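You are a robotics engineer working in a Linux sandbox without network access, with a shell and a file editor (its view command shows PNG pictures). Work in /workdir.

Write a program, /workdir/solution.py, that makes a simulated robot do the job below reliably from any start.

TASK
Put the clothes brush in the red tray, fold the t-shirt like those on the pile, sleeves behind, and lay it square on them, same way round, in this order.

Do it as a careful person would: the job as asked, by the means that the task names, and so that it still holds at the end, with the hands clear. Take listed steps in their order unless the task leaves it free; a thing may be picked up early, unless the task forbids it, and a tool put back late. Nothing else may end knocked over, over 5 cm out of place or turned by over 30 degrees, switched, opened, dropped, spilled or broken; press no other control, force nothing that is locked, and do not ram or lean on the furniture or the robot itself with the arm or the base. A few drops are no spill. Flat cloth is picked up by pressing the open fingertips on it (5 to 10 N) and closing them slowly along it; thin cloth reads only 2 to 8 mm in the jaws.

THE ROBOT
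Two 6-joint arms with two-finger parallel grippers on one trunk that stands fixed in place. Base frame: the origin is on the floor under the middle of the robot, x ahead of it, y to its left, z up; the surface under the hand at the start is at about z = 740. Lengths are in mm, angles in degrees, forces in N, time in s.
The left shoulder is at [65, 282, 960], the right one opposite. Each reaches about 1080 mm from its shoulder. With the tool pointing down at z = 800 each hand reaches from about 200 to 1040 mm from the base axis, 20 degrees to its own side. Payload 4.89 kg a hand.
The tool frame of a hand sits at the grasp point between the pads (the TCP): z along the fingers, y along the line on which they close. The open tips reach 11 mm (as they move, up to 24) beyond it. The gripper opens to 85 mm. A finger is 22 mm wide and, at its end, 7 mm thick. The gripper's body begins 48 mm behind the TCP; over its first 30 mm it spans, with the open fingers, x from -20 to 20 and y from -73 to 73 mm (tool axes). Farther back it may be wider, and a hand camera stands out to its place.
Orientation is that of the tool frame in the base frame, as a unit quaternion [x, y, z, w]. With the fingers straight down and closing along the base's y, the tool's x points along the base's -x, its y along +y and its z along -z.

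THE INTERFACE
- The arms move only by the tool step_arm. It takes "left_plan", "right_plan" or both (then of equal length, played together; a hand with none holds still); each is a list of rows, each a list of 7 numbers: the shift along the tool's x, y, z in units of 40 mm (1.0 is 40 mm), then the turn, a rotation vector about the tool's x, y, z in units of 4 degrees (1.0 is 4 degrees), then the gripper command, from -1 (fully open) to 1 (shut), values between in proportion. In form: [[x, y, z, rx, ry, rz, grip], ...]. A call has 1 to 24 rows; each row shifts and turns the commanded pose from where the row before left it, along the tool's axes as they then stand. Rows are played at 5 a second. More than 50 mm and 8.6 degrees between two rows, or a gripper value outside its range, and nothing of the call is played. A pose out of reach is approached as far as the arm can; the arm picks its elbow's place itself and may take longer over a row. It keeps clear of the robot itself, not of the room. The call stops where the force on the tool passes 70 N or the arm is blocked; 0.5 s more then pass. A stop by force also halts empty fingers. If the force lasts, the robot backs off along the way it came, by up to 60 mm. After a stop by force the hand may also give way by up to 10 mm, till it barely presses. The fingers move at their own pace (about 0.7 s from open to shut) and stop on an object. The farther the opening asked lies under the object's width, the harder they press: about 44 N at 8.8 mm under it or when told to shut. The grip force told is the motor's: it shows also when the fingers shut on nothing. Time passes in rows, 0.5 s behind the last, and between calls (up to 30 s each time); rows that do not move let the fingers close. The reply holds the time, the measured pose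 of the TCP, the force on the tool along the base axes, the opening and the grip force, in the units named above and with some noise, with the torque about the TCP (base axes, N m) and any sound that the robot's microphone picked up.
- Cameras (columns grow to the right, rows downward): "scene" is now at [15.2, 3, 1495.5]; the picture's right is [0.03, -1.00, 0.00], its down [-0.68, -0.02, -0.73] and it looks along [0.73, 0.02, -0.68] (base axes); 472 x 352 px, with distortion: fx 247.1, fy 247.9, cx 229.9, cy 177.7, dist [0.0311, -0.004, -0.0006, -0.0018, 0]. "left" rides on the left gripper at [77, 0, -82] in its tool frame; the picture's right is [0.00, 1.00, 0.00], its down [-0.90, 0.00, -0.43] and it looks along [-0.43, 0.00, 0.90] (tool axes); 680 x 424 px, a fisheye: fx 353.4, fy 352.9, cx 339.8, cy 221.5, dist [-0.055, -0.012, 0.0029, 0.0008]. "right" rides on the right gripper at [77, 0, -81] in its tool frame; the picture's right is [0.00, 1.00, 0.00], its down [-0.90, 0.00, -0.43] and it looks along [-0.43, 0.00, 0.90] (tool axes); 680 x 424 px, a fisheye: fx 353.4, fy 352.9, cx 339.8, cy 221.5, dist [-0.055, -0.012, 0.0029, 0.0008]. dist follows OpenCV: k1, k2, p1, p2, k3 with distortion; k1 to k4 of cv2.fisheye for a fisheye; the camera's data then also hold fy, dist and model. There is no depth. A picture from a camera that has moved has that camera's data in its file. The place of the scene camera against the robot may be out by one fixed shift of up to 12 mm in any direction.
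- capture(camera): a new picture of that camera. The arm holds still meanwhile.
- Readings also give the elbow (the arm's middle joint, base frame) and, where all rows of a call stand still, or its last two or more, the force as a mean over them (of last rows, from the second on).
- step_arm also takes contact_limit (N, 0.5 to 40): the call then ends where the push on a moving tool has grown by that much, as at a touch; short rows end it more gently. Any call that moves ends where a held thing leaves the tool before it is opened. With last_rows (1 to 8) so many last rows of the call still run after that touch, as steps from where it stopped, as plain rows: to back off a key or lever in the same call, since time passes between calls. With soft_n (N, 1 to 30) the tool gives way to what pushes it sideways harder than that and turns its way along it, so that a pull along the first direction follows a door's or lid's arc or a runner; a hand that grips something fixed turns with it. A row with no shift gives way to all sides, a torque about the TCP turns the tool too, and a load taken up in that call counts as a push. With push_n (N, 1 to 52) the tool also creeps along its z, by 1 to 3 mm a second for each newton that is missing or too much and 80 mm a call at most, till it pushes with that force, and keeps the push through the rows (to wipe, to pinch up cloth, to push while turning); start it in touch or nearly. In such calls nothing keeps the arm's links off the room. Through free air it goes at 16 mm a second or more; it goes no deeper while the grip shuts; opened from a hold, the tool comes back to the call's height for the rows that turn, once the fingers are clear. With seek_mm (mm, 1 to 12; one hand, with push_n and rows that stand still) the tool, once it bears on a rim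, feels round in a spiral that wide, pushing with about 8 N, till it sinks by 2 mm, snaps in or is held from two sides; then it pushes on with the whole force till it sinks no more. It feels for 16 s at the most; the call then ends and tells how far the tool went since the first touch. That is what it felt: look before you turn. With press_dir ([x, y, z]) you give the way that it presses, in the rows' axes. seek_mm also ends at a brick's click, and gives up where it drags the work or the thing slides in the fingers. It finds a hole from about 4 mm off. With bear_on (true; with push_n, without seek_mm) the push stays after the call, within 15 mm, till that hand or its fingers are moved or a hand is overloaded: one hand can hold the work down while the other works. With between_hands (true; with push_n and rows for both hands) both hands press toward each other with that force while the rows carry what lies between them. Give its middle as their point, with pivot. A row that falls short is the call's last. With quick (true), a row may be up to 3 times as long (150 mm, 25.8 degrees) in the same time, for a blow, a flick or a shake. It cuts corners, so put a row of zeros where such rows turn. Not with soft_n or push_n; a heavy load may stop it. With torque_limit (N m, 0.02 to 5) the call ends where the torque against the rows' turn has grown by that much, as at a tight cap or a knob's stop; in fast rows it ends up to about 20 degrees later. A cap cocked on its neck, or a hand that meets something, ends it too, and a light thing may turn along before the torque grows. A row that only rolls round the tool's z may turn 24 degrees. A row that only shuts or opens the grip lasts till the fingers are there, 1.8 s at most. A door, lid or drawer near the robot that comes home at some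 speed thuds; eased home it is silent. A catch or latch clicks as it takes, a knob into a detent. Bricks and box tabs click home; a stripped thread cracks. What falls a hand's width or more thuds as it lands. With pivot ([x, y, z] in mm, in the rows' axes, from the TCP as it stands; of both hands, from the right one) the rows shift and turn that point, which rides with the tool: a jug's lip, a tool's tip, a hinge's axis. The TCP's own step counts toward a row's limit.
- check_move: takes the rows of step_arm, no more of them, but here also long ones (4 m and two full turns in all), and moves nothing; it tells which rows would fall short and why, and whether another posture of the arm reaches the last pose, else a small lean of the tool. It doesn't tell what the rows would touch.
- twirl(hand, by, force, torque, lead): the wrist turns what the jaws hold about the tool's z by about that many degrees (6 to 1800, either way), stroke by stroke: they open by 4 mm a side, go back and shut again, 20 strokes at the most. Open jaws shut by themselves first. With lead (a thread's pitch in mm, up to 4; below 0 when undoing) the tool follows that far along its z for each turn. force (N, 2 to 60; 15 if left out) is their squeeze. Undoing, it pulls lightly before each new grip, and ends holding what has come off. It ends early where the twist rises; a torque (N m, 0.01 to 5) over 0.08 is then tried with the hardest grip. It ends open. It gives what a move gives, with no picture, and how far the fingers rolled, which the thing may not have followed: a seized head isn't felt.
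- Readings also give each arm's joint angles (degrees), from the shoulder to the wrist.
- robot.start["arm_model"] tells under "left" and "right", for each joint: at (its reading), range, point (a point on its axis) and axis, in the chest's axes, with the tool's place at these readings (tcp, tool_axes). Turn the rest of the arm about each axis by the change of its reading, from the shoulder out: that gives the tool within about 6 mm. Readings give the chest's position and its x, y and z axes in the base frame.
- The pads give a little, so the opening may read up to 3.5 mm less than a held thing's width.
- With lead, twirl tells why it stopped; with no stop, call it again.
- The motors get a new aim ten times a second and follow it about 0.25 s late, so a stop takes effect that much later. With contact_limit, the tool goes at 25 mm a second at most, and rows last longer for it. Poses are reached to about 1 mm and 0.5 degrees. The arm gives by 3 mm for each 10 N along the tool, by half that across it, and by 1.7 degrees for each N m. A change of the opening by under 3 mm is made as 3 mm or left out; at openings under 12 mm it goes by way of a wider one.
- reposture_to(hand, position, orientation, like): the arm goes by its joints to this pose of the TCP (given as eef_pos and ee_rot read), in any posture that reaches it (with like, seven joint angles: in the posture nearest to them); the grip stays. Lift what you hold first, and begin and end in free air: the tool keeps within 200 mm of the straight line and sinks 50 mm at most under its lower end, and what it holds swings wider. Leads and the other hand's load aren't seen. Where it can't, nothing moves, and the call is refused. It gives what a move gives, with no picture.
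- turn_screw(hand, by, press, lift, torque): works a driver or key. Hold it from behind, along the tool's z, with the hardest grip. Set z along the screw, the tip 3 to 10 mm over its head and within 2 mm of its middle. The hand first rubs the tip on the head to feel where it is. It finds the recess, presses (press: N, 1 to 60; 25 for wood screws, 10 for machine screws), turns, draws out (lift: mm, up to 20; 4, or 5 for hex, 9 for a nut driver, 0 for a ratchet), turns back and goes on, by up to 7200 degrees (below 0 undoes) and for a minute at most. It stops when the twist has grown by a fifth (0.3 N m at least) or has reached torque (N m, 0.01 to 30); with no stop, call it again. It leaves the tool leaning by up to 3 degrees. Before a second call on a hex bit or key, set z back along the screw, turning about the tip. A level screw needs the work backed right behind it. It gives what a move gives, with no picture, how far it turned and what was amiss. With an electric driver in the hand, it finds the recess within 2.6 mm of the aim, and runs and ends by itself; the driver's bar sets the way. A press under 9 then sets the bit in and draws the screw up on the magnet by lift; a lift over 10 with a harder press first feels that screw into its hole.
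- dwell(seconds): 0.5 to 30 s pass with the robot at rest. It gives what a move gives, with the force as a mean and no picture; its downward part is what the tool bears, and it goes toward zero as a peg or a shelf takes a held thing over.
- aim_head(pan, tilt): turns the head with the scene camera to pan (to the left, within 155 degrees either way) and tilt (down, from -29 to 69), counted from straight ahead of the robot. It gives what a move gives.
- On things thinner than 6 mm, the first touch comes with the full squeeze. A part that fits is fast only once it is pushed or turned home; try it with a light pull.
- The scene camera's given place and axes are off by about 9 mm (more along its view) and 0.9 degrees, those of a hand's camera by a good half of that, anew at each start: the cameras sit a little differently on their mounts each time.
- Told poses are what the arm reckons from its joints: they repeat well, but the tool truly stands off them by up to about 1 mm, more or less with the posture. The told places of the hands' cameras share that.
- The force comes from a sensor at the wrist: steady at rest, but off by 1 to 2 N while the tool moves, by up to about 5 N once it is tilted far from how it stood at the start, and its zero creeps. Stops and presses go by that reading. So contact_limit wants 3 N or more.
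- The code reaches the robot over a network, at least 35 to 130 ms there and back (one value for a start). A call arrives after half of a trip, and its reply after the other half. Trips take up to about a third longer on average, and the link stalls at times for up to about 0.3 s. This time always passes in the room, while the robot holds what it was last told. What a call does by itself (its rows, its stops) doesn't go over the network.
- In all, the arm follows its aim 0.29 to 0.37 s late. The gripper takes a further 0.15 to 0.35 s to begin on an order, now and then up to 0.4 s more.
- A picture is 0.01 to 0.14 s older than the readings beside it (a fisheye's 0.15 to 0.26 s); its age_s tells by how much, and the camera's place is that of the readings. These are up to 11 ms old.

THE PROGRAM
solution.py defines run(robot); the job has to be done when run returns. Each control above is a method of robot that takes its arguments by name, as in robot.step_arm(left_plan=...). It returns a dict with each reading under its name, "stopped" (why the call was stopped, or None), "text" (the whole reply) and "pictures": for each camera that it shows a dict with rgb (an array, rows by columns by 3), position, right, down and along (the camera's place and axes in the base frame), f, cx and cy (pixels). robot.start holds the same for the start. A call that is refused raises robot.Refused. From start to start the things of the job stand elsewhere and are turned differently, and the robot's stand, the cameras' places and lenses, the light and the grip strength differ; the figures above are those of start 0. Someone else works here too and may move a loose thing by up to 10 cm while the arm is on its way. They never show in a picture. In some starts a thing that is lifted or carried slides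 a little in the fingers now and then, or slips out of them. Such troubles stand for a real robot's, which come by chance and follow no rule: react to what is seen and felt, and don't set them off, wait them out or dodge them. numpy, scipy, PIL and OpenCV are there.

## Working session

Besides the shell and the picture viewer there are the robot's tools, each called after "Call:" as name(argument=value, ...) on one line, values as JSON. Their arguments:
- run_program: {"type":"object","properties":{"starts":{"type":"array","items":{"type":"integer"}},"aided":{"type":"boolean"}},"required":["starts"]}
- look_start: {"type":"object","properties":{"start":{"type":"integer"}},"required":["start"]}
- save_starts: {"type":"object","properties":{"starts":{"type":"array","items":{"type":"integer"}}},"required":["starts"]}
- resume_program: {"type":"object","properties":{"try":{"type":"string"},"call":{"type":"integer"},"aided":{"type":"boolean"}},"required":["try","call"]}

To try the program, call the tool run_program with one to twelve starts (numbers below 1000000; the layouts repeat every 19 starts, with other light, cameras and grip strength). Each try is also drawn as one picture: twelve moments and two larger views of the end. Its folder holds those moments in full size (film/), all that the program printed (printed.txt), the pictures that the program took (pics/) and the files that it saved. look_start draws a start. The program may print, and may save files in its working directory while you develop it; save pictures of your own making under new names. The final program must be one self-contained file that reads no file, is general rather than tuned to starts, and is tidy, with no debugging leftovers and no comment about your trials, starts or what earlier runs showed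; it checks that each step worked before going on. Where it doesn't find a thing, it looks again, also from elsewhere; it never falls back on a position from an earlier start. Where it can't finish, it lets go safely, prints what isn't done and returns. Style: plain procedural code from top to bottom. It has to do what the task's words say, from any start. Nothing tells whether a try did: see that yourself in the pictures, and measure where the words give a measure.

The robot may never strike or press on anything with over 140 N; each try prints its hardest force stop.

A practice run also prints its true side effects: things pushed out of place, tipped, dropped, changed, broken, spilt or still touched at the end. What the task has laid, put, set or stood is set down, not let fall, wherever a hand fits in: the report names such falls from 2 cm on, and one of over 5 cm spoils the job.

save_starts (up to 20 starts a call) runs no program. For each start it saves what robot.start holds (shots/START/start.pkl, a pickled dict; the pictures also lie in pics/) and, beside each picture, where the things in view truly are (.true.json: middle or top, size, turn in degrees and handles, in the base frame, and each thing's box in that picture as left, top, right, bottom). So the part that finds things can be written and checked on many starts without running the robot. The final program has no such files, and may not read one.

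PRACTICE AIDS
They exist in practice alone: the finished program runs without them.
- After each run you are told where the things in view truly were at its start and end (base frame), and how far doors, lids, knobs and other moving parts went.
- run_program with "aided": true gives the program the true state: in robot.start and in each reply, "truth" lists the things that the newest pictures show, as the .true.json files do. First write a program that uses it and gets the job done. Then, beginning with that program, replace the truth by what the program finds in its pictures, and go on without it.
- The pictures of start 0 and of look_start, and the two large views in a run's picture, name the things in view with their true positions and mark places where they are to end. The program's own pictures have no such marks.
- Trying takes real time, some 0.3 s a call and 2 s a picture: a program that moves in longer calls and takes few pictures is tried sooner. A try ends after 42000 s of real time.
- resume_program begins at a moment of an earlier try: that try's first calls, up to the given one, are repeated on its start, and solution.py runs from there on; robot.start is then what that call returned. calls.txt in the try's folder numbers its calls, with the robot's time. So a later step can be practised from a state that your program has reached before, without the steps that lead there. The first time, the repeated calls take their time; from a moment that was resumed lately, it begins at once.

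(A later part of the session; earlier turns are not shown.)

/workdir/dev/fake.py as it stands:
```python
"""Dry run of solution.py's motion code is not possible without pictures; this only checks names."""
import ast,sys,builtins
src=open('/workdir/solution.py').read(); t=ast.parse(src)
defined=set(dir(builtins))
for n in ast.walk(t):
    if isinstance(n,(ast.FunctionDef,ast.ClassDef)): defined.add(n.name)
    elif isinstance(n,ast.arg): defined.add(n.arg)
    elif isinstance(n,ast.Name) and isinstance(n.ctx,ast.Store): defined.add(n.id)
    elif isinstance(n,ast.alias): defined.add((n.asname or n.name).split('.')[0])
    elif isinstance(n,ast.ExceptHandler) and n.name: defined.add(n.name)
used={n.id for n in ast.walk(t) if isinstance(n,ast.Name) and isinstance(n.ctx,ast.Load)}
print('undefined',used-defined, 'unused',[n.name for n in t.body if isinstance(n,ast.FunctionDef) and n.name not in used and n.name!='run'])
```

Call:
run_program(starts=[16,3,7,6], aided=true)

```text
start 16: the program ran to its end; ended at 128 s after 84 calls; force stops 0; side effects: none; picture: runs/035_start16/film.png
truly, at the start (base frame, mm): clothes brush middle [931.0, -347.0, 795.0], turned -63.0 degrees; tee caddy top [815.0, 425.0, 744.0], turned -76.0 degrees; teal t-shirt middle [847.0, -29.0, 784.0], its own corners (two of the hem, then the upper outer ends) [[855.0, -122.0, 743.0], [829.0, -18.0, 742.0], [972.0, -109.0, 752.0], [788.0, -97.0, 741.0]], the middle of its top edge [879.0, 81.0, 744.0], 12% lying open; red tray middle [815.0, 425.0, 757.0], turned -76.0 degrees; folded teal t-shirt middle [946.0, -362.0, 769.0], turned -77.0 degrees; folded teal t-shirt middle [939.0, -358.0, 750.0], turned -80.0 degrees
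truly, at the end (base frame, mm): clothes brush middle [815.0, 431.0, 760.0], turned -75.0 degrees; tee caddy top [815.0, 425.0, 744.0], turned -76.0 degrees; teal t-shirt middle [847.0, -29.0, 784.0], its own corners (two of the hem, then the upper outer ends) [[855.0, -122.0, 743.0], [829.0, -18.0, 742.0], [972.0, -109.0, 752.0], [788.0, -97.0, 741.0]], the middle of its top edge [879.0, 81.0, 744.0], 12% lying open; folded teal t-shirt middle [947.0, -362.0, 769.0], turned -76.0 degrees; red tray middle [815.0, 425.0, 757.0], turned -76.0 degrees; folded teal t-shirt middle [939.0, -358.0, 750.0], turned -79.0 degrees

start 3: the program ran to its end; ended at 124 s after 84 calls; force stops 0; side effects: none; picture: runs/035_start3/film.png
truly, at the start (base frame, mm): clothes brush middle [892.0, -370.0, 795.0], turned -89.0 degrees; tee caddy top [839.0, 438.0, 744.0], turned -101.0 degrees; teal t-shirt middle [893.0, -12.0, 784.0], its own corners (two of the hem, then the upper outer ends) [[885.0, 82.0, 743.0], [911.0, -23.0, 742.0], [767.0, 68.0, 752.0], [952.0, 57.0, 741.0]], the middle of its top edge [861.0, -121.0, 744.0], 12% lying open; folded teal t-shirt middle [899.0, -389.0, 769.0], turned -102.0 degrees; folded teal t-shirt middle [894.0, -382.0, 750.0], turned -105.0 degrees
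truly, at the end (base frame, mm): clothes brush middle [838.0, 445.0, 760.0], turned -101.0 degrees; tee caddy top [839.0, 438.0, 744.0], turned -101.0 degrees; teal t-shirt middle [893.0, -12.0, 784.0], its own corners (two of the hem, then the upper outer ends) [[885.0, 82.0, 743.0], [911.0, -23.0, 742.0], [767.0, 68.0, 752.0], [952.0, 57.0, 741.0]], the middle of its top edge [861.0, -121.0, 744.0], 12% lying open; folded teal t-shirt middle [903.0, -387.0, 769.0], turned -101.0 degrees; folded teal t-shirt middle [899.0, -380.0, 750.0], turned -104.0 degrees; red tray middle [839.0, 438.0, 757.0], turned -101.0 degrees

start 7: the program ran to its end; ended at 122 s after 84 calls; force stops 0; side effects: none; picture: runs/035_start7/film.png
truly, at the start (base frame, mm): clothes brush middle [889.0, -403.0, 795.0], turned -70.0 degrees; tee caddy top [831.0, 446.0, 744.0], turned -75.0 degrees; teal t-shirt middle [847.0, -29.0, 784.0], its own corners (two of the hem, then the upper outer ends) [[855.0, -122.0, 743.0], [829.0, -18.0, 742.0], [972.0, -109.0, 752.0], [788.0, -97.0, 741.0]], the middle of its top edge [879.0, 81.0, 744.0], 12% lying open; folded teal t-shirt middle [902.0, -419.0, 769.0], turned -83.0 degrees; folded teal t-shirt middle [895.0, -414.0, 750.0], turned -86.0 degrees; red tray middle [831.0, 446.0, 757.0], turned -75.0 degrees
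truly, at the end (base frame, mm): clothes brush middle [830.0, 453.0, 760.0], turned -76.0 degrees; tee caddy top [831.0, 446.0, 744.0], turned -75.0 degrees; teal t-shirt middle [847.0, -29.0, 784.0], its own corners (two of the hem, then the upper outer ends) [[855.0, -122.0, 743.0], [829.0, -18.0, 742.0], [972.0, -109.0, 752.0], [788.0, -97.0, 741.0]], the middle of its top edge [879.0, 81.0, 744.0], 12% lying open; folded teal t-shirt middle [905.0, -418.0, 769.0], turned -83.0 degrees; folded teal t-shirt middle [899.0, -413.0, 750.0], turned -86.0 degrees; red tray middle [831.0, 446.0, 757.0], turned -75.0 degrees

start 6: the program ran to its end; ended at 121 s after 84 calls; force stops 0; side effects: none; picture: runs/035_start6/film.png
truly, at the start (base frame, mm): clothes brush middle [927.0, -321.0, 795.0], turned -88.0 degrees; tee caddy top [797.0, 445.0, 744.0], turned -85.0 degrees; teal t-shirt middle [893.0, -12.0, 784.0], its own corners (two of the hem, then the upper outer ends) [[885.0, 82.0, 743.0], [911.0, -22.0, 742.0], [767.0, 69.0, 752.0], [952.0, 57.0, 741.0]], the middle of its top edge [861.0, -121.0, 744.0], 12% lying open; red tray middle [797.0, 445.0, 757.0], turned -85.0 degrees; folded teal t-shirt middle [934.0, -341.0, 769.0], turned -102.0 degrees; folded teal t-shirt middle [929.0, -334.0, 750.0], turned -105.0 degrees
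truly, at the end (base frame, mm): clothes brush middle [799.0, 450.0, 760.0], turned -86.0 degrees; tee caddy top [797.0, 445.0, 744.0], turned -85.0 degrees; teal t-shirt middle [893.0, -12.0, 784.0], its own corners (two of the hem, then the upper outer ends) [[885.0, 82.0, 743.0], [911.0, -22.0, 742.0], [767.0, 69.0, 752.0], [952.0, 57.0, 741.0]], the middle of its top edge [861.0, -121.0, 744.0], 12% lying open; red tray middle [797.0, 445.0, 757.0], turned -85.0 degrees; folded teal t-shirt middle [938.0, -342.0, 769.0], turned -101.0 degrees; folded teal t-shirt middle [934.0, -335.0, 750.0], turned -103.0 degrees
```

```bash
cd /workdir/dev; for s in 16 3 7 6; do echo == $s; grep "pile\|stopped" ../runs/035_start$s/log.txt | tail -n +2| sed 's/| l.*| r/r/; s/\.0//g; s/, /,/g; s/clock [0-9.]* //; s/  */ /g' | grep -v "changed by as"| cut -c1-100; done
```

```text
== 16
 pile [ 941.2 -360.7 12.2] [([946,-362,769],13),([939,-358,750],10)]
 pile [ 730.2 -332.5 11.9] [([736,-334,769],13),([730,-330,750],10)]
 pile [ 942.6 -360.9 12.9] [([949,-362,769],13),([942,-358,750],11)]
 pile [ 726.9 -401.5 12.3] [([733,-402,769],13),([726,-398,750],11)]
 pile [ 942.5 -360.1 13.3] [([948,-361,769],14),([941,-357,750],11)]
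 pile [ 726.5 -351.5 12. ] [([733,-352,769],13),([725,-348,750],10)]
 pile [ 941. -362.4 12.9] [([947,-362,769],14),([939,-358,750],11)]
== 3
 pile [ 895.4 -388.2 -12.9] [([899,-389,769],-12),([894,-382,750],-15)]
 pile [ 730.4 -334.1 -12.9] [([736,-334,769],-12),([731,-328,750],-15)]
 pile [ 896.5 -388.1 -12.4] [([902,-388,769],-12),([898,-381,750],-15)]
 pile [ 725.9 -400.1 -12.5] [([732,-401,769],-12),([728,-394,750],-15)]
 pile [ 899.3 -388.4 -12.1] [([903,-389,769],-12),([899,-382,750],-14)]
 pile [ 723.5 -351.7 -12.2] [([729,-351,769],-12),([725,-344,750],-14)]
 pile [ 897.4 -386.5 -11.5] [([903,-387,769],-11),([899,-380,750],-14)]
== 7
 pile [ 898.2 -418.9 5.8] [([902,-419,769],7),([895,-414,750],4)]
 pile [ 730.3 -335.1 4.9] [([736,-335,769],6),([729,-330,750],3)]
 pile [ 900.2 -416.2 6.1] [([905,-416,769],7),([899,-412,750],4)]
 pile [ 724.4 -401.3 5.6] [([731,-401,769],6),([725,-396,750],4)]
 pile [ 901.7 -418.3 6.1] [([906,-418,769],7),([900,-413,750],4)]
 pile [ 724.6 -352.5 5.1] [([731,-352,769],6),([725,-347,750],3)]
 pile [ 900.4 -418.1 6. ] [([905,-418,769],7),([899,-413,750],4)]
== 6
 pile [ 927.7 -342. -12.9] [([934,-341,769],-12),([929,-334,750],-15)]
 pile [ 731.9 -329.1 -12.8] [([740,-328,769],-12),([736,-321,750],-15)]
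 pile [ 931.6 -343.2 -12.4] [([937,-342,769],-12),([933,-335,750],-14)]
 pile [ 725.9 -397.9 -12.4] [([734,-397,769],-12),([729,-390,750],-14)]
 pile [ 928.7 -345. -12.1] [([936,-344,769],-11),([932,-337,750],-14)]
 pile [ 723.8 -348.5 -11.9] [([732,-348,769],-11),([728,-341,750],-14)]
 pile [ 931.3 -343.3 -11.7] [([938,-342,769],-11),([934,-335,750],-13)]
```

```bash
cd /workdir/dev; ls; wc -l src/*; cat build.sh; cat src/a_head.py
```

```text
base.py
build.sh
cam.py
e1.py
e10.py
e11.py
e2.py
e3.py
e4.py
e5.py
e6.py
e7.py
e8.py
e9.py
exp.sh
fake.py
fold.py
fold_016.py
fold_022.py
fold_old.py
k1.py
k2.py
k3.py
kin.py
last.py
lg.sh
mk.sh
mock.py
nt.py
rig.py
sheet.py
src
st1.py
stack.py
state
t1.py
t2.py
t3.py
t4.py
t5.py
t6.py
t7.py
t8.py
tools.py
turns.py
unf.py
unf_016.py
unf_022.py
unf_old.py
vis.py
x1.py
x2.py
x3.py
xr.py
  286 src/a_head.py
  394 src/b_vision.py
  553 src/c_job.py
   40 src/d_dev.py
 1273 total
#!/bin/bash
# build.sh dev|final
cd /workdir/dev/src
if [ "$1" = dev ]; then cat a_head.py b_vision.py c_job.py d_dev.py | grep -v "# FINAL$" > ../../solution.py
else cat a_head.py b_vision.py c_job.py | grep -v "# DEV$" | sed 's/  # FINAL$//' > ../../solution.py; fi
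python3 -m py_compile ../../solution.py; cd ..; python3 fake.py
"""Put the clothes brush in the red tray, fold the t-shirt, and lay it square on the pile.

The tray is slid aside to make room, and the pile is slid to where both hands reach it; both are put back at the end.
The crumpled shirt is passed from tip to tip till it hangs by its sleeves, laid out face up, and folded across. Held
along its right fold line, it is then laid on the pile in a zigzag, which folds both sides and the sleeves behind it.

Lengths are in mm and angles in degrees. A flat pose is (x, y, azimuth); a runs along it and b to its left.
"""
import cv2
import numpy as np
from scipy import ndimage, optimize
from scipy.spatial.transform import Rotation as Rot, Slerp

HANDS = ("left", "right")
SIDE = {"left": 1.0, "right": -1.0}
OTHER = {"left": "right", "right": "left"}
X, Y, Z = np.eye(3)
DOWN = np.diag([-1.0, 1.0, -1.0])
OPEN, SHUT = -1.0, 1.0

# The table's top and front edge, and the top of the pile and of a shirt on it.
TABLE, EDGE, PILE_TOP, STACK_TOP = 740.0, 610.0, 779.0, 798.0
GRID = 3.0

# Shapes of the rigid things: half sizes, corner radius, the heights of their outlines, and how they narrow downward.
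PILE = {"half": (182.0, 137.0), "round": 14.0, "top": 777.0, "foot": 745.0, "taper": 0.0}
TRAY = {"half": (92.0, 57.0), "round": 14.0, "top": 774.0, "foot": 742.0, "taper": 9.0}
BRUSH = {"half": (58.0, 18.5), "round": 18.0, "top": 805.0, "foot": 795.0, "taper": 0.0}
TIPPED_BRUSH = {"half": (56.0, 8.0), "round": 7.0, "top": 815.0, "foot": 785.0, "taper": 0.0}

# The shirt: pieces of its outline, its print, and its folds.
NECKLINE = np.array([(-76, -230), (-48, -170), (-14, -88), (-2, -74), (-14, -57), (-22, -30), (-24, 5), (-18, 48)], float)
HEM_CORNERS = {"left": np.array([(310, 6), (0, 0), (0, -200)], float),
               "right": np.array([(0, 200), (0, 0), (310, -6)], float)}
DOT_HUES = ((300, 355), (5, 36), (38, 75), (100, 160), (208, 250))
DOTS_TO_COLLAR = 208.0
HEM_TO_FOLD = 340.0
FOLD_LINE = -146.0
LENGTH, WIDTH = 360.0, 284.0

# Places to work at, chosen by the reach of the arms.
TRAY_ASIDE = np.array([740.0, 880.0, 10.0])
FLAT_Y = 130.0
HALF_FOLD = np.array([645.0, 225.0, -4.0])

# What is known: the robot, its last reply, the grips asked for, the cameras' errors, and where the things are.
S = {}


class Trouble(Exception):
    """A step did not go as planned."""


# ---------------------------------------------------------------- geometry

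def vec(*numbers):
    return np.array(numbers, float)


def unit(v):
    return v / (np.linalg.norm(v) + 1e-12)


def rot(axis, degrees):
    return Rot.from_rotvec(unit(axis) * np.radians(degrees)).as_matrix()


def heading(degrees):
    return vec(np.cos(np.radians(degrees)), np.sin(np.radians(degrees)), 0)


def azimuth(v):
    return np.degrees(np.arctan2(v[1], v[0]))


def wrap(degrees):
    return (degrees + 180) % 360 - 180


def square(degrees):
    """The azimuth of a thing that looks the same from both ends, taken within 90 degrees of straight ahead."""
    return (degrees + 90) % 180 - 90


def local(P, pose):
    """Points in the axes of a flat pose."""
    return (P[..., :2] - pose[:2]) @ rot(Z, pose[2])[:2, :2]


def world(pose, a, b, z=TABLE):
    return vec(pose[0], pose[1], z) + a * heading(pose[2]) + b * heading(pose[2] + 90)


def outside_of(P, pose, half, radius=0.0):
    """How far points lie outside a rectangle with round corners."""
    d = np.abs(local(P, pose)) - half + radius
    return np.linalg.norm(np.maximum(d, 0), axis=-1) + np.minimum(d.max(-1), 0) - radius


def off_pile(P):
    return outside_of(P, S["pile"], PILE["half"])


def nearest(P, p):
    return P[np.argmin(np.linalg.norm(P - p, axis=1))]


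def farthest(P, way):
    """The tip of the points that lies farthest along a way."""
    reach = P @ way
    return nearest(P, P[reach > reach.max() - 4].mean(0))


# ---------------------------------------------------------------- the arms

def tool(az=0.0, tilt=0.0, spin=0.0):
    """Tool axes that lean from straight down by tilt toward the azimuth az; without spin the jaws close across the lean."""
    return rot(Z, az) @ rot(Y, -tilt) @ DOWN @ rot(Z, spin)


def gap(mm):
    """The gripper command for an opening."""
    return 1.0 - mm / 42.5


def arm_base(h):
    return vec(60, 420 * SIDE[h], 960)


def spare_reach(h, p, R):
    """How much of the arm's length is left at a tool pose; below zero it is out of reach."""
    wrist = p - 242.0 * R[:, 2] - arm_base(h)
    az = azimuth(wrist) + SIDE[h] * np.degrees(np.arcsin(134.0 / max(np.hypot(*wrist[:2]), 135.0)))
    forearm_end = wrist - 100.0 * unit(np.cross(R[:, 2], heading(az + 90)))
    return 817.0 - np.hypot(forearm_end @ heading(az), forearm_end[2])


def within(h, p, R, axis=None):
    """The pose with the tool leaning outward (about the axis, if given) as little as the arm needs to reach it."""
    across = np.cross((p - arm_base(h)) * vec(1, 1, 0), Z)
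    axis = across if axis is None else axis * np.sign(axis @ across)
    leans = [rot(axis, angle) @ R for angle in range(0, 101, 2)]
    return p, leans[np.argmax([min(spare_reach(h, p, Q), 14.0) for Q in leans])]


def reachable(h, p, R):
    """This pose, or one close to it that the arm reaches."""
    if spare_reach(h, p, R) < 4:
        p, R = within(h, p, R)
        p = p + max(4 - spare_reach(h, p, R), 0) * unit(arm_base(h) - p)
    return p, R


def pos(h):
    return np.array(S["reply"][h + "_eef_pos"], float)


def ori(h):
    return Rot.from_quat(S["reply"][h + "_ee_rot"]).as_matrix()


def fingertips(h):
    return pos(h) + 24 * ori(h)[:, 2]


def span():
    return np.linalg.norm(pos("left") - pos("right"))


def opening(h):
    return S["reply"][h + "_opening"]


def holds(h):
    return S["grip"][h] == SHUT and opening(h) > 0.6


def step(plans, **options):
    """One call of step_arm; plans holds the rows of each hand that moves."""
    try:
        S["reply"] = S["robot"].step_arm(**{h + "_plan": rows for h, rows in plans.items()}, **options)
    except S["robot"].Refused as refusal:
        raise Trouble(f"a move is refused ({refusal})")
    S["grip"].update({h: rows[-1][6] for h, rows in plans.items()})
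    return S["reply"]["stopped"] or ""


def rows_for(h, path):
    """Rows that take a hand from where it is through a path of (position, axes, grip)."""
    p, R = pos(h), ori(h)
    rows = []
    for q, Q, grip in path:
        turn = np.degrees(Rot.from_matrix(R.T @ Q).as_rotvec())
        rows.append([float(x) for x in (*R.T @ (q - p) / 40.0, *turn / 4.0, np.clip(grip, -1, 1))])
        p, R = q, Q
    return rows


def between(a, b, t):
    return a[0] + (b[0] - a[0]) * t, Slerp([0, 1], Rot.from_matrix([a[1], b[1]]))(min(t, 1.0)).as_matrix()


def rows_needed(a, b, mm):
    angle = np.degrees(Rot.from_matrix(a[1].T @ b[1]).magnitude())
    return max(np.linalg.norm(b[0] - a[0]) / mm, angle / (0.17 * mm), 0.5)


def plan(frames, mm):
    """Paths of the hands through key frames."""
    hands = [h for h in HANDS if any(h in frame for frame in frames)]
    now = {h: (pos(h), ori(h), S["grip"][h]) for h in hands}
    paths = {h: [now[h]] for h in hands}
    for frame in frames:
        goal = {h: [old if new is None else new for old, new in zip(now[h], (*frame.get(h, ()), None, None, None))]
                for h in hands}
        n = frame.get("rows") or int(np.ceil(max(rows_needed(now[h], goal[h], frame.get("mm", mm)) for h in hands)))
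        for t in np.arange(1, n + 1) / n:
            row = {h: reachable(h, *between(now[h], goal[h], t)) if h in frame else paths[h][-1] for h in hands}
            parts = int(np.ceil(max(rows_needed(paths[h][-1], row[h], 145.0) for h in hands)))
            for h in hands:
                paths[h] += [(*between(paths[h][-1], row[h], (i + 1) / parts), goal[h][2]) for i in range(parts)]
        now = goal
    return {h: path[1:] for h, path in paths.items()}


def go(*frames, **options):
    """Move through key frames, and raise Trouble if a hand loses its hold or, with no options given, doesn't get there.

    A frame gives (position, axes, grip) for each hand that moves; what is None or left out stays as it is.
    Its "mm" is the longest way a row, or its "rows" the number of rows.
    """
    paths = plan(frames, 40.0 if options else 100.0)
    for first in range(0, len(next(iter(paths.values()))), 24):
        parts = {h: path[first:first + 24] for h, path in paths.items()}
        plans = {h: rows_for(h, part) for h, part in parts.items()}
        rows = np.vstack(list(plans.values()))
        quick = np.linalg.norm(rows[:, :3], axis=1).max() > 1.24 or np.linalg.norm(rows[:, 3:6], axis=1).max() > 2.13
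        held = [h for h, part in parts.items() if holds(h) and all(grip == SHUT for _, _, grip in part)]
        stopped = step(plans, **options, **({"quick": True} if quick else {}))
        miss = max(np.linalg.norm(pos(h) - part[-1][0]) for h, part in parts.items())
        log(f"   rows {len(rows) // len(plans)} quick {quick} clock {S['reply']['clock']} miss {miss:.0f}", stopped)  # DEV
        if "left the tool" in stopped or not all(map(holds, held)):
            raise Trouble("the hold is lost")
        if options and stopped:
            return
        if not options and (stopped or miss > 25):
            raise Trouble(stopped or "a hand fell short")


def wait(rows=1):
    """A frame in which both hands stand still."""
    return {"left": (), "right": (), "rows": rows}


def rest(*hands):
    """A frame that takes hands out of the way, open."""
    return {**{h: (vec(560, 20 + 500 * SIDE[h], 1080), tool(0, 10), OPEN) for h in hands}, "mm": 130}


def hover(h, spot, az=0.0, height=250.0):
    """Where a hand that is turned to the azimuth az sees a spot of the table, clear of its own fingers."""
    p = vec(spot[0], spot[1], TABLE + height)
    for _ in range(8):
        R = within(h, p, tool(az))[1]
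        eye, sight = p + R @ vec(77, 0, -82), R @ vec(-0.23, 0, 1)
        p[:2] += 0.35 * (spot[:2] - (eye + sight * (TABLE - eye[2]) / sight[2])[:2])
    return (*within(h, p, tool(az)), OPEN)


def let_go(h, width, rise=110):
    go({h: (None, None, gap(width)), "rows": 1}, {h: (pos(h) + 40 * Z,), "mm": 40}, {h: (pos(h) + rise * Z,)})


def lower_to_touch(h, z):
    """Set down what the hand holds; it should touch with the hand at about the height z."""
    go({h: (vec(*pos(h)[:2], z - 12),)}, contact_limit=4)


def drag(h, p, az, grip, shift, force):
    """Press the fingertips on the point p of a thing and slide it over the table."""
    R = within(h, p + 80 * Z, tool(az), heading(az + 90))[1]
    go({h: (p + 80 * Z, R, grip)}, {h: (p + 32 * Z,), "mm": 30}, {h: (p + (8 if grip == OPEN else 24) * Z,), "mm": 8})
    go({h: (), "rows": 2}, {h: (pos(h) + shift + 3 * unit(shift),), "mm": 18}, push_n=force, press_dir=list(-R[2]))
    step({h: rows_for(h, [(pos(h) + 30 * Z, R, grip)])})
```

```bash
cd /workdir/dev; cat src/b_vision.py
```

```text
# ---------------------------------------------------------------- the cameras

def project(pic, P, widest=1.15):
    """Pixels of points; those out of sight get pixels far outside the picture."""
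    d = P - pic["position"]
    x, y, z = d @ pic["right"], d @ pic["down"], d @ pic["along"]
    k = pic["dist"]
    if pic["model"] == "fisheye":
        r = np.hypot(x, y) + 1e-9
        t = np.arctan2(r, z)
        s = t * (1 + k[0] * t**2 + k[1] * t**4 + k[2] * t**6 + k[3] * t**8) / r
        u, v = x * s, y * s
        seen = t < widest
    else:
        seen = (z > 1) & (np.hypot(x, y) < 1.9 * z)
        x, y = x / np.maximum(z, 1), y / np.maximum(z, 1)
        r2 = x * x + y * y
        s = 1 + k[0] * r2 + k[1] * r2**2 + k[4] * r2**3
        u = x * s + 2 * k[2] * x * y + k[3] * (r2 + 2 * x * x)
        v = y * s + k[2] * (r2 + 2 * y * y) + 2 * k[3] * x * y
    uv = np.stack([u * pic["f"] + pic["cx"], v * pic["fy"] + pic["cy"]], -1)
    return np.where(seen[..., None], uv, -1000.0)


def rays(pic, uv):
    """Sight lines through a list of pixels."""
    K = np.array([[pic["f"], 0, pic["cx"]], [0, pic["fy"], pic["cy"]], [0, 0, 1]])
    undistort = cv2.fisheye.undistortPoints if pic["model"] == "fisheye" else cv2.undistortPoints
    n = undistort(np.array(uv, float).reshape(-1, 1, 2), K, np.array(pic["dist"], float))[:, 0]
    return n[:, :1] * pic["right"] + n[:, 1:] * pic["down"] + pic["along"]


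def remount(pic, error):
    """A camera's place, and the turn of its axes, when it sits off its mount by this shift and turn (its own axes)."""
    axes = np.column_stack([pic["right"], pic["down"], pic["along"]])
    return pic["position"] + axes @ error[:3], Rot.from_rotvec(axes @ np.radians(error[3:])).as_matrix()


def hidden_by(h, pic):
    """Pixels of a hand's camera that show its own fingers or lie at the rim of the lens."""
    v, u = np.indices(pic["rgb"].shape[:2])
    hidden = (np.hypot(u - pic["cx"], v - pic["cy"]) > 0.95 * pic["f"]).astype(np.uint8)
    half = opening(h) / 2
    tip = 27 - 0.3 * half
    boxes = ((14, (half - 2, half + 13), (-25, tip)), (17, (half - 2, half + 32), (-50, tip - 44)), (20, (-2, 75), (-60, -46)))
    for x, ys, zs in boxes:
        for side in (-1, 1):
            box = np.array([(a, side * b, c) for a in (-x, x) for b in ys for c in zs]) @ ori(h).T + pos(h)
            cv2.fillConvexPoly(hidden, cv2.convexHull(project(pic, box, 1.5).astype(np.int32)), 1)
    hidden[:2] = hidden[-2:] = hidden[:, :2] = hidden[:, -2:] = 1
    return hidden > 0


def look(camera):
    """A new picture, with the camera's place corrected, its colours, and for a hand what it can't see."""
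    shot = S["robot"].capture(camera=camera)  # DEV
    S["truth"] = shot.get("truth")  # DEV
    pic = shot["pictures"][camera]  # DEV
    pic = S["robot"].capture(camera=camera)["pictures"][camera]  # FINAL
    if camera in S["mount"]:
        pic["position"], turn = remount(pic, S["mount"][camera])
        pic.update({axis: turn @ pic[axis] for axis in ("right", "down", "along")})
    pic["smooth"] = cv2.GaussianBlur(pic["rgb"].astype(np.float32) / 255, (0, 0), 0.8)
    pic["hsv"] = cv2.split(cv2.cvtColor(pic["smooth"], cv2.COLOR_RGB2HSV))
    if camera in HANDS:
        pic["hidden"] = hidden_by(camera, pic)
        open("tools.txt", "a").write(f"{camera} {opening(camera)}\n")  # DEV
    return pic


def view(h, spot, height=430.0):
    go({h: hover(h, spot, 0, height), "mm": 130}, {h: (), "rows": 1})
    return look(h)


def sample(image, uv, outside=False):
    u, v = np.rint(uv[..., 0]).astype(int), np.rint(uv[..., 1]).astype(int)
    inside = (u >= 0) & (v >= 0) & (u < image.shape[1]) & (v < image.shape[0])
    return np.where(inside, image[np.clip(v, 0, image.shape[0] - 1), np.clip(u, 0, image.shape[1] - 1)], outside)


def ground(z, mm, front=440.0):
    """Points of a level grid over the table."""
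    x, y = np.meshgrid(np.arange(front, 1300, mm), np.arange(-700, 1000, mm), indexing="ij")
    return np.stack([x, y, np.full_like(x, z)], -1)


def patch(pose, a, b, z):
    """Points of a level grid in the axes of a flat pose."""
    return world(pose, a[:, None, None], b[None, :, None], z)


def largest(mask):
    labels = ndimage.label(mask)[0]
    return labels == np.bincount(labels.ravel(), minlength=2)[1:].argmax() + 1


# ---------------------------------------------------------------- colours

def teal(pic):
    hue, sat, val = pic["hsv"]
    return ndimage.binary_opening((hue > 150) & (hue < 199) & (sat > 0.25) & (sat * val > 0.025), np.ones((2, 2)))


def cloth(pic):
    """Teal fabric with its print."""
    return ndimage.binary_fill_holes(ndimage.binary_closing(np.pad(teal(pic), 3, "edge"), iterations=2))[3:-3, 3:-3]


def red(pic):
    hue, sat, val = pic["hsv"]
    return ndimage.binary_fill_holes(((hue < 18) | (hue > 345)) & (sat > 0.55) & (val > 0.12))


def brown(pic):
    """The brush's wood, which is redder than the table's and less red than the tray."""
    hue, sat, val = pic["hsv"]
    fabric = cloth(pic)
    redness = np.log((pic["smooth"][..., 0] + 0.01) / (pic["smooth"][..., 1] + 0.01))
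    uv = project(pic, ground(TABLE, 15, EDGE + 20)[:35, 15:])
    bare = sample(~fabric & ~pic["hidden"] & (hue > 20) & (hue < 110), uv)
    table = np.median(sample(redness, uv)[bare]) if bare.any() else 0.1
    wood = (hue > 3) & (hue < 36) & (val > 0.08) & np.where(fabric, sat > 0.3, redness > table + 0.16)
    tray = ndimage.binary_dilation(ndimage.binary_opening(red(pic), iterations=12), np.ones((3, 3)), iterations=6)
    return ndimage.binary_fill_holes(ndimage.binary_opening(wood & ~tray, iterations=2))


# ---------------------------------------------------------------- finding the rigid things

def rim_rays(pic, mask, shape, pose):
    """Sight lines to the part of the mask's rim that belongs to a thing at about this pose."""
    fine = cv2.resize(mask.astype(np.uint8), None, fx=3, fy=3, interpolation=cv2.INTER_NEAREST)
    rims = cv2.findContours(fine, cv2.RETR_EXTERNAL, cv2.CHAIN_APPROX_NONE)[0]
    uv = (np.vstack([rim[::3, 0] for rim in rims if len(rim) > 60] + [np.zeros((1, 2))]) - 1) / 3
    d = rays(pic, uv)[~sample(ndimage.binary_dilation(pic["hidden"], iterations=3), uv, True)]
    d = d[d[:, 2] < -0.05]
    d = d * (shape["top"] - pic["position"][2]) / d[:, 2:]
    close = np.abs(outside_of(pic["position"] + d, pose, shape["half"], shape["round"])) < 12 + 0.2 * shape["half"][1]
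    if shape is PILE:
        close &= local(pic["position"] + d, pose)[:, 0] < 135
    return d[close]


def misfit(eye, rim, shape, pose):
    """How far sight lines pass outside a thing."""
    top, foot = (eye + rim * (shape[level] - eye[2]) / rim[:, 2:] for level in ("top", "foot"))
    half = np.array(shape["half"])
    return np.minimum(outside_of(top, pose, half, shape["round"]), outside_of(foot, pose, half - shape["taper"], shape["round"]))


def collar_way(pic, pose):
    """Azimuth of a folded shirt's collar end: the white lettering lies in the other half."""
    hue, sat, val = pic["hsv"]
    a = np.arange(-130, 131, 3.0)
    uv = project(pic, patch(pose, a, np.arange(-90, 91, 3.0), PILE["top"]))
    white = sample((sat < 0.25) & (val > np.median(sample(val, uv))) & ~pic["hidden"], uv).sum(1)
    return wrap(pose[2] + (180 if white.sum() > 60 and white @ a > 0 else 0))


def find(pic, mask, shape, near=None):
    """The flat pose of a thing of known shape that shows as the mask, or None."""
    half, mm = np.array(shape["half"]), 4.0 if shape["half"][0] > 80 else 2.0
    G = ground(shape["top"], mm)
    if near is not None:
        i, j = np.nonzero(np.abs(G[..., :2] - near[:2]).max(-1) < half[0] + 190)
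        G = G[i.min():i.max(), j.min():j.max()]
    uv = project(pic, G)
    votes = np.where(sample(pic["hidden"], uv, True), 0, 2.0 * sample(mask, uv) - 1).astype(np.float32)
    n = int(np.hypot(*half) * 1.25 / mm)
    window = np.stack(np.meshgrid(*[np.arange(-n, n + 1) * mm] * 2, indexing="ij"), -1)
    guesses = []
    for az in np.arange(-90, 90, 7.5):
        d = outside_of(window, vec(0, 0, az), half, shape["round"])
        inner, band = d < 0, (d > 0.08 * half[1]) & (d < 0.35 * half[1])
        kernel = (inner / inner.sum() - 0.6 * band / band.sum()).astype(np.float32)
        score = cv2.filter2D(votes, -1, kernel, borderType=cv2.BORDER_CONSTANT)
        guesses.append((score.max(), *G.reshape(-1, 3)[score.argmax(), :2], az))
    if max(guesses)[0] < 0.8:
        return None
    pose = vec(*max(guesses)[1:])
    if shape is PILE:
        pose[2] = collar_way(pic, pose)
    rim = rim_rays(pic, mask, shape, pose)
    if len(rim) < 30:
        return None

    def errors(q):
        return np.append(misfit(pic["position"], rim, shape, q) - q[3], 0.1 * np.sqrt(len(rim)) * q[3])

    return optimize.least_squares(errors, np.append(pose, 0), loss="soft_l1", f_scale=1.5).x[:3]


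def pile_in(pic):
    return find(pic, cloth(pic), PILE, S.get("pile"))


def tray_in(pic):
    """The tray's pose and whether the brush lies in it, or None."""
    pose = find(pic, red(pic), TRAY)
    if pose is None:
        return None
    hue, sat, val = pic["hsv"]
    wood = (hue > 11) & (hue < 36) & (sat > 0.35) & ~pic["hidden"]
    inside = patch(pose, np.arange(-72, 73, 3.0), np.arange(-40, 41, 3.0), 770)
    return pose, sample(wood, project(pic, inside)).mean() > 0.07


def brush_in(pic):
    """The brush's pose, upright or on its side, and the level that it lies on; or None."""
    wood = brown(pic)
    for shape in (BRUSH, TIPPED_BRUSH):
        for level in (PILE_TOP, TABLE):
            pose = find(pic, wood, {**shape, **{k: shape[k] + level - PILE_TOP for k in ("top", "foot")}})
            if pose is not None and pose[0] > EDGE and (off_pile(pose) < 0) == (level == PILE_TOP):
                return pose, level
    return None


def search(name, finder, hand, spot, height=430.0):
    """Look for a thing at a spot, then all over the table."""
    for h, where in [(hand, spot)] + [(h, (850, y * SIDE[h])) for y in (400, 50, 700) for h in HANDS]:
        found = finder(view(h, where, height))
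        if found is not None:
            return found
        log("  not seen:", name, h, where)  # DEV
        go(rest(*HANDS))
        height = 430.0
    raise Trouble(f"the {name} isn't found")


def see_pile():
    S["pile"] = search("pile", pile_in, "right", S["pile"][:2] - (70, 0))
    log("  pile", S["pile"].round(1), truths("folded teal t-shirt"))  # DEV
    return S["pile"]


def see_tray():
    """Find the tray anew; returns whether the brush lies in it."""
    S["tray"], filled = search("tray", tray_in, "left", S["tray"], 300)
    log("  tray", S["tray"].round(1), filled, truths("red tray"))  # DEV
    return filled


def calibrate(h, colour, shape, pose):
    """Find how a hand's camera really sits on its mount, from several views of one rigid thing."""
    views = []
    for back, side, rise, spin in ((70, 0, 110, 0), (30, 60, 300, 85), (0, -50, 130, -70), (30, -60, 300, -85), (150, 0, 350, 0)):
        p = vec(pose[0] - back, pose[1] + side, shape["top"] + rise)
        go({h: within(h, p, tool(0, 10, spin)), "mm": 130}, {h: (), "rows": 2})
        pic = look(h)
        pose = pose if views else find(pic, colour(pic), shape, pose)
        if pose is None:
            return False
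        views.append((pic, rim_rays(pic, colour(pic), shape, pose)[::2]))

    def errors(q):
        parts = [q[:3] / 3.0, q[3:6] / 0.3, q[9:] / 3.0]
        for pic, rim in views:
            eye, turn = remount(pic, q[:6])
            e = misfit(eye, rim @ turn.T, shape, q[6:9]) - q[9] - q[10] * np.linalg.norm(rim, axis=1) / pic["f"]
            parts.append(np.sign(e) * np.sqrt(np.log1p(e * e)) * 8 / np.sqrt(len(rim) + 16))
        return np.concatenate(parts)

    fit = optimize.least_squares(errors, np.concatenate([np.zeros(6), pose, np.zeros(2)]))
    log("calibrated", h, fit.x.round(1), "cost", round(fit.cost, 1), [len(rim) for _, rim in views])  # DEV
    if min(len(rim) for _, rim in views) > 15 and np.abs(fit.x[:3]).max() < 20 and np.abs(fit.x[3:6]).max() < 1.6:
        S["mount"][h] = fit.x[:6]
    return h in S["mount"]


# ---------------------------------------------------------------- seeing the shirt

def pile_cover(pic):
    """Where the pile shows in a picture."""
    box = [patch(S["pile"], np.linspace(-200, 200, 9), np.linspace(-155, 155, 9), z) for z in (TABLE - 2, PILE_TOP + 6)]
    uv = project(pic, np.reshape(box, (-1, 3)), 1.5)
    uv = uv[uv[:, 0] > -900]
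    cover = np.zeros(pic["rgb"].shape[:2], np.uint8)
    if len(uv) > 2:
        cv2.fillConvexPoly(cover, cv2.convexHull(uv.astype(np.int32)), 1)
    return ndimage.binary_dilation(cover, iterations=2 if pic["model"] == "fisheye" else 6)


def shirt_map(pic, z=TABLE + 4):
    """A grid over the table, the part of it that the shirt covers, and the part that can't be seen."""
    G = ground(z, GRID, EDGE - 24)
    uv = project(pic, G)
    unseen = sample(pic["hidden"] | pile_cover(pic), uv, True)
    return G, largest(ndimage.binary_opening(sample(cloth(pic), uv) & ~unseen)), unseen


def can_pinch(h, P):
    """Which points of the table a hand reaches with little lean, clear of the pile and the table's edge."""
    return (np.linalg.norm((P - arm_base(h))[..., :2], axis=-1) < 995) & (off_pile(P) > 35) & (P[..., 0] > EDGE + 10)


def shirt_in(pic):
    """A point well inside the shirt and the hand that reaches it, or None."""
    G, shirt, _ = shirt_map(pic)
    inner = ndimage.binary_erosion(shirt, iterations=7)
    for h in ("right", "left"):
        P = G[inner & can_pinch(h, G)]
        if len(P) > 30:
            return nearest(P, P.mean(0)), h
    return None


def hanging_length(x, z):
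    """How far the shirt hangs down from hands at this x and height."""
    pic = look("scene")
    v, u = np.nonzero(largest(ndimage.binary_opening(cloth(pic) & ~pile_cover(pic), iterations=2)))
    if len(u) < 200:
        raise Trouble("the shirt isn't seen hanging")
    d = rays(pic, np.stack([u, v], -1))
    heights = pic["position"][2] + d[:, 2] * (x - pic["position"][0]) / d[:, 0]
    return z - heights[heights < heights.min() + 8].mean()


def edge_along(P, origin, way):
    """Where a line from the origin along a way leaves the points."""
    on_line = P[np.linalg.norm(np.cross(P - origin, way), axis=1) < 2 * GRID]
    if not len(on_line):
        raise Trouble("the shirt's edge isn't seen")
    return origin + way * np.max((on_line - origin) @ way)


def on_cloth(pose, a, b):
    """Like world, for a pose whose fourth number is the shear of the fabric."""
    return world(pose, a, b + pose[3] * a)


def match(pic, line, az, spread, tolerance):
    """The pose of a piece of the shirt's outline, which has the cloth on its left and is turned to about az; or None."""
    G, shirt, unseen = shirt_map(pic)
    rim = shirt & ndimage.binary_dilation(~shirt & ~unseen)
    if not rim.any():
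        return None
    distance = ndimage.distance_transform_edt(~rim)
    depth = GRID * ndimage.gaussian_filter(np.where(shirt, 0.5 + distance, 0.5 - distance), 0.6)
    P = np.vstack([np.linspace(a, b, max(5, int(np.linalg.norm(b - a) / 14)), endpoint=False) for a, b in zip(line, line[1:])])
    along = np.gradient(P, axis=0)
    inward = along[:, ::-1] * (-1, 1) / np.linalg.norm(along, axis=1, keepdims=True)

    def at(grid, Q):
        return ndimage.map_coordinates(grid, np.moveaxis((Q[..., :2] - G[0, 0, :2]) / GRID, -1, 0), order=1, mode="nearest")

    def errors(q):
        Q = on_cloth(q, P[:, :1], P[:, 1:])
        e = np.where(at(1.0 * unseen, Q) > 0.5, 4.0, at(depth, Q))
        return np.append(5 * np.sign(e) * np.sqrt(np.log1p(e * e / 25)), 60 * q[3])

    spots, guesses = G[distance < 3][::3, :2], []
    for turn in np.arange(az - spread, az + spread + 1, 3.0):
        cost = 0
        for inset in (-6, 6):
            Q = spots[:, None] + (P + inset * inward) @ rot(Z, turn)[:2, :2].T
            cost += np.minimum(np.abs(at(depth, Q) - inset), 9).mean(1)
        guesses.append((cost.min(), (*spots[cost.argmin()], turn, 0.0)))
    fits = [optimize.least_squares(errors, guess, x_scale=(1, 1, 0.5, 0.01)) for _, guess in sorted(guesses)[:10]]
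    fit = min(fits, key=lambda f: f.cost)
    log("  match", fit.x.round(2), "rms", np.sqrt(np.mean(fit.fun**2)).round(1))  # DEV
    return fit.x if np.sqrt(np.mean(fit.fun**2)) < tolerance else None


def shows_print(pic, collar):
    """Whether the chest under this collar shows the dots and the lettering."""
    val = pic["hsv"][2]
    uv = project(pic, patch(collar, np.arange(-290, -170, 2.0), np.arange(-90, 40, 2.0), TABLE + 4))
    return sample(cloth(pic) & ~teal(pic) & ~pic["hidden"] & (val > np.median(sample(val, uv))), uv).mean() > 0.03


def print_pose(pic, z, on_pile):
    """The pose of the arc of five dots on the chest, turned toward the collar, on or off the pile; or None."""
    hue, sat, val = pic["hsv"]
    G = ground(z, 2.0)
    uv = project(pic, G)
    chest = sample(cloth(pic) & ~pic["hidden"] & (sat > 0.3), uv) & ((off_pile(G) < 18) == on_pile)
    hues = sample(hue, uv, 0.0)
    places, dots = [], []
    for place, (low, high) in zip((2, 1, 0, -1, -2), DOT_HUES):
        dot = largest(ndimage.binary_opening(chest & ((hues - low) % 360 < (high - low) % 360), iterations=2))
        if 250 < 4 * dot.sum() < 1400:
            places.append(complex(6.7 - 5.6 * abs(place), 27 * place))
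            dots.append(complex(*G[dot].mean(0)[:2]))
    if len(dots) < 3:
        return None
    turn, middle = np.polyfit(places, dots, 1)
    error = np.abs(turn * np.array(places) + middle - dots).max()
    log("  dots", len(dots), np.round(middle), "scale", abs(turn).round(2), "error", error.round(1))  # DEV
    if not 0.85 < abs(turn) < 1.15 or error > 6:
        return None
    return vec(middle.real, middle.imag, np.angle(turn, deg=True))
```

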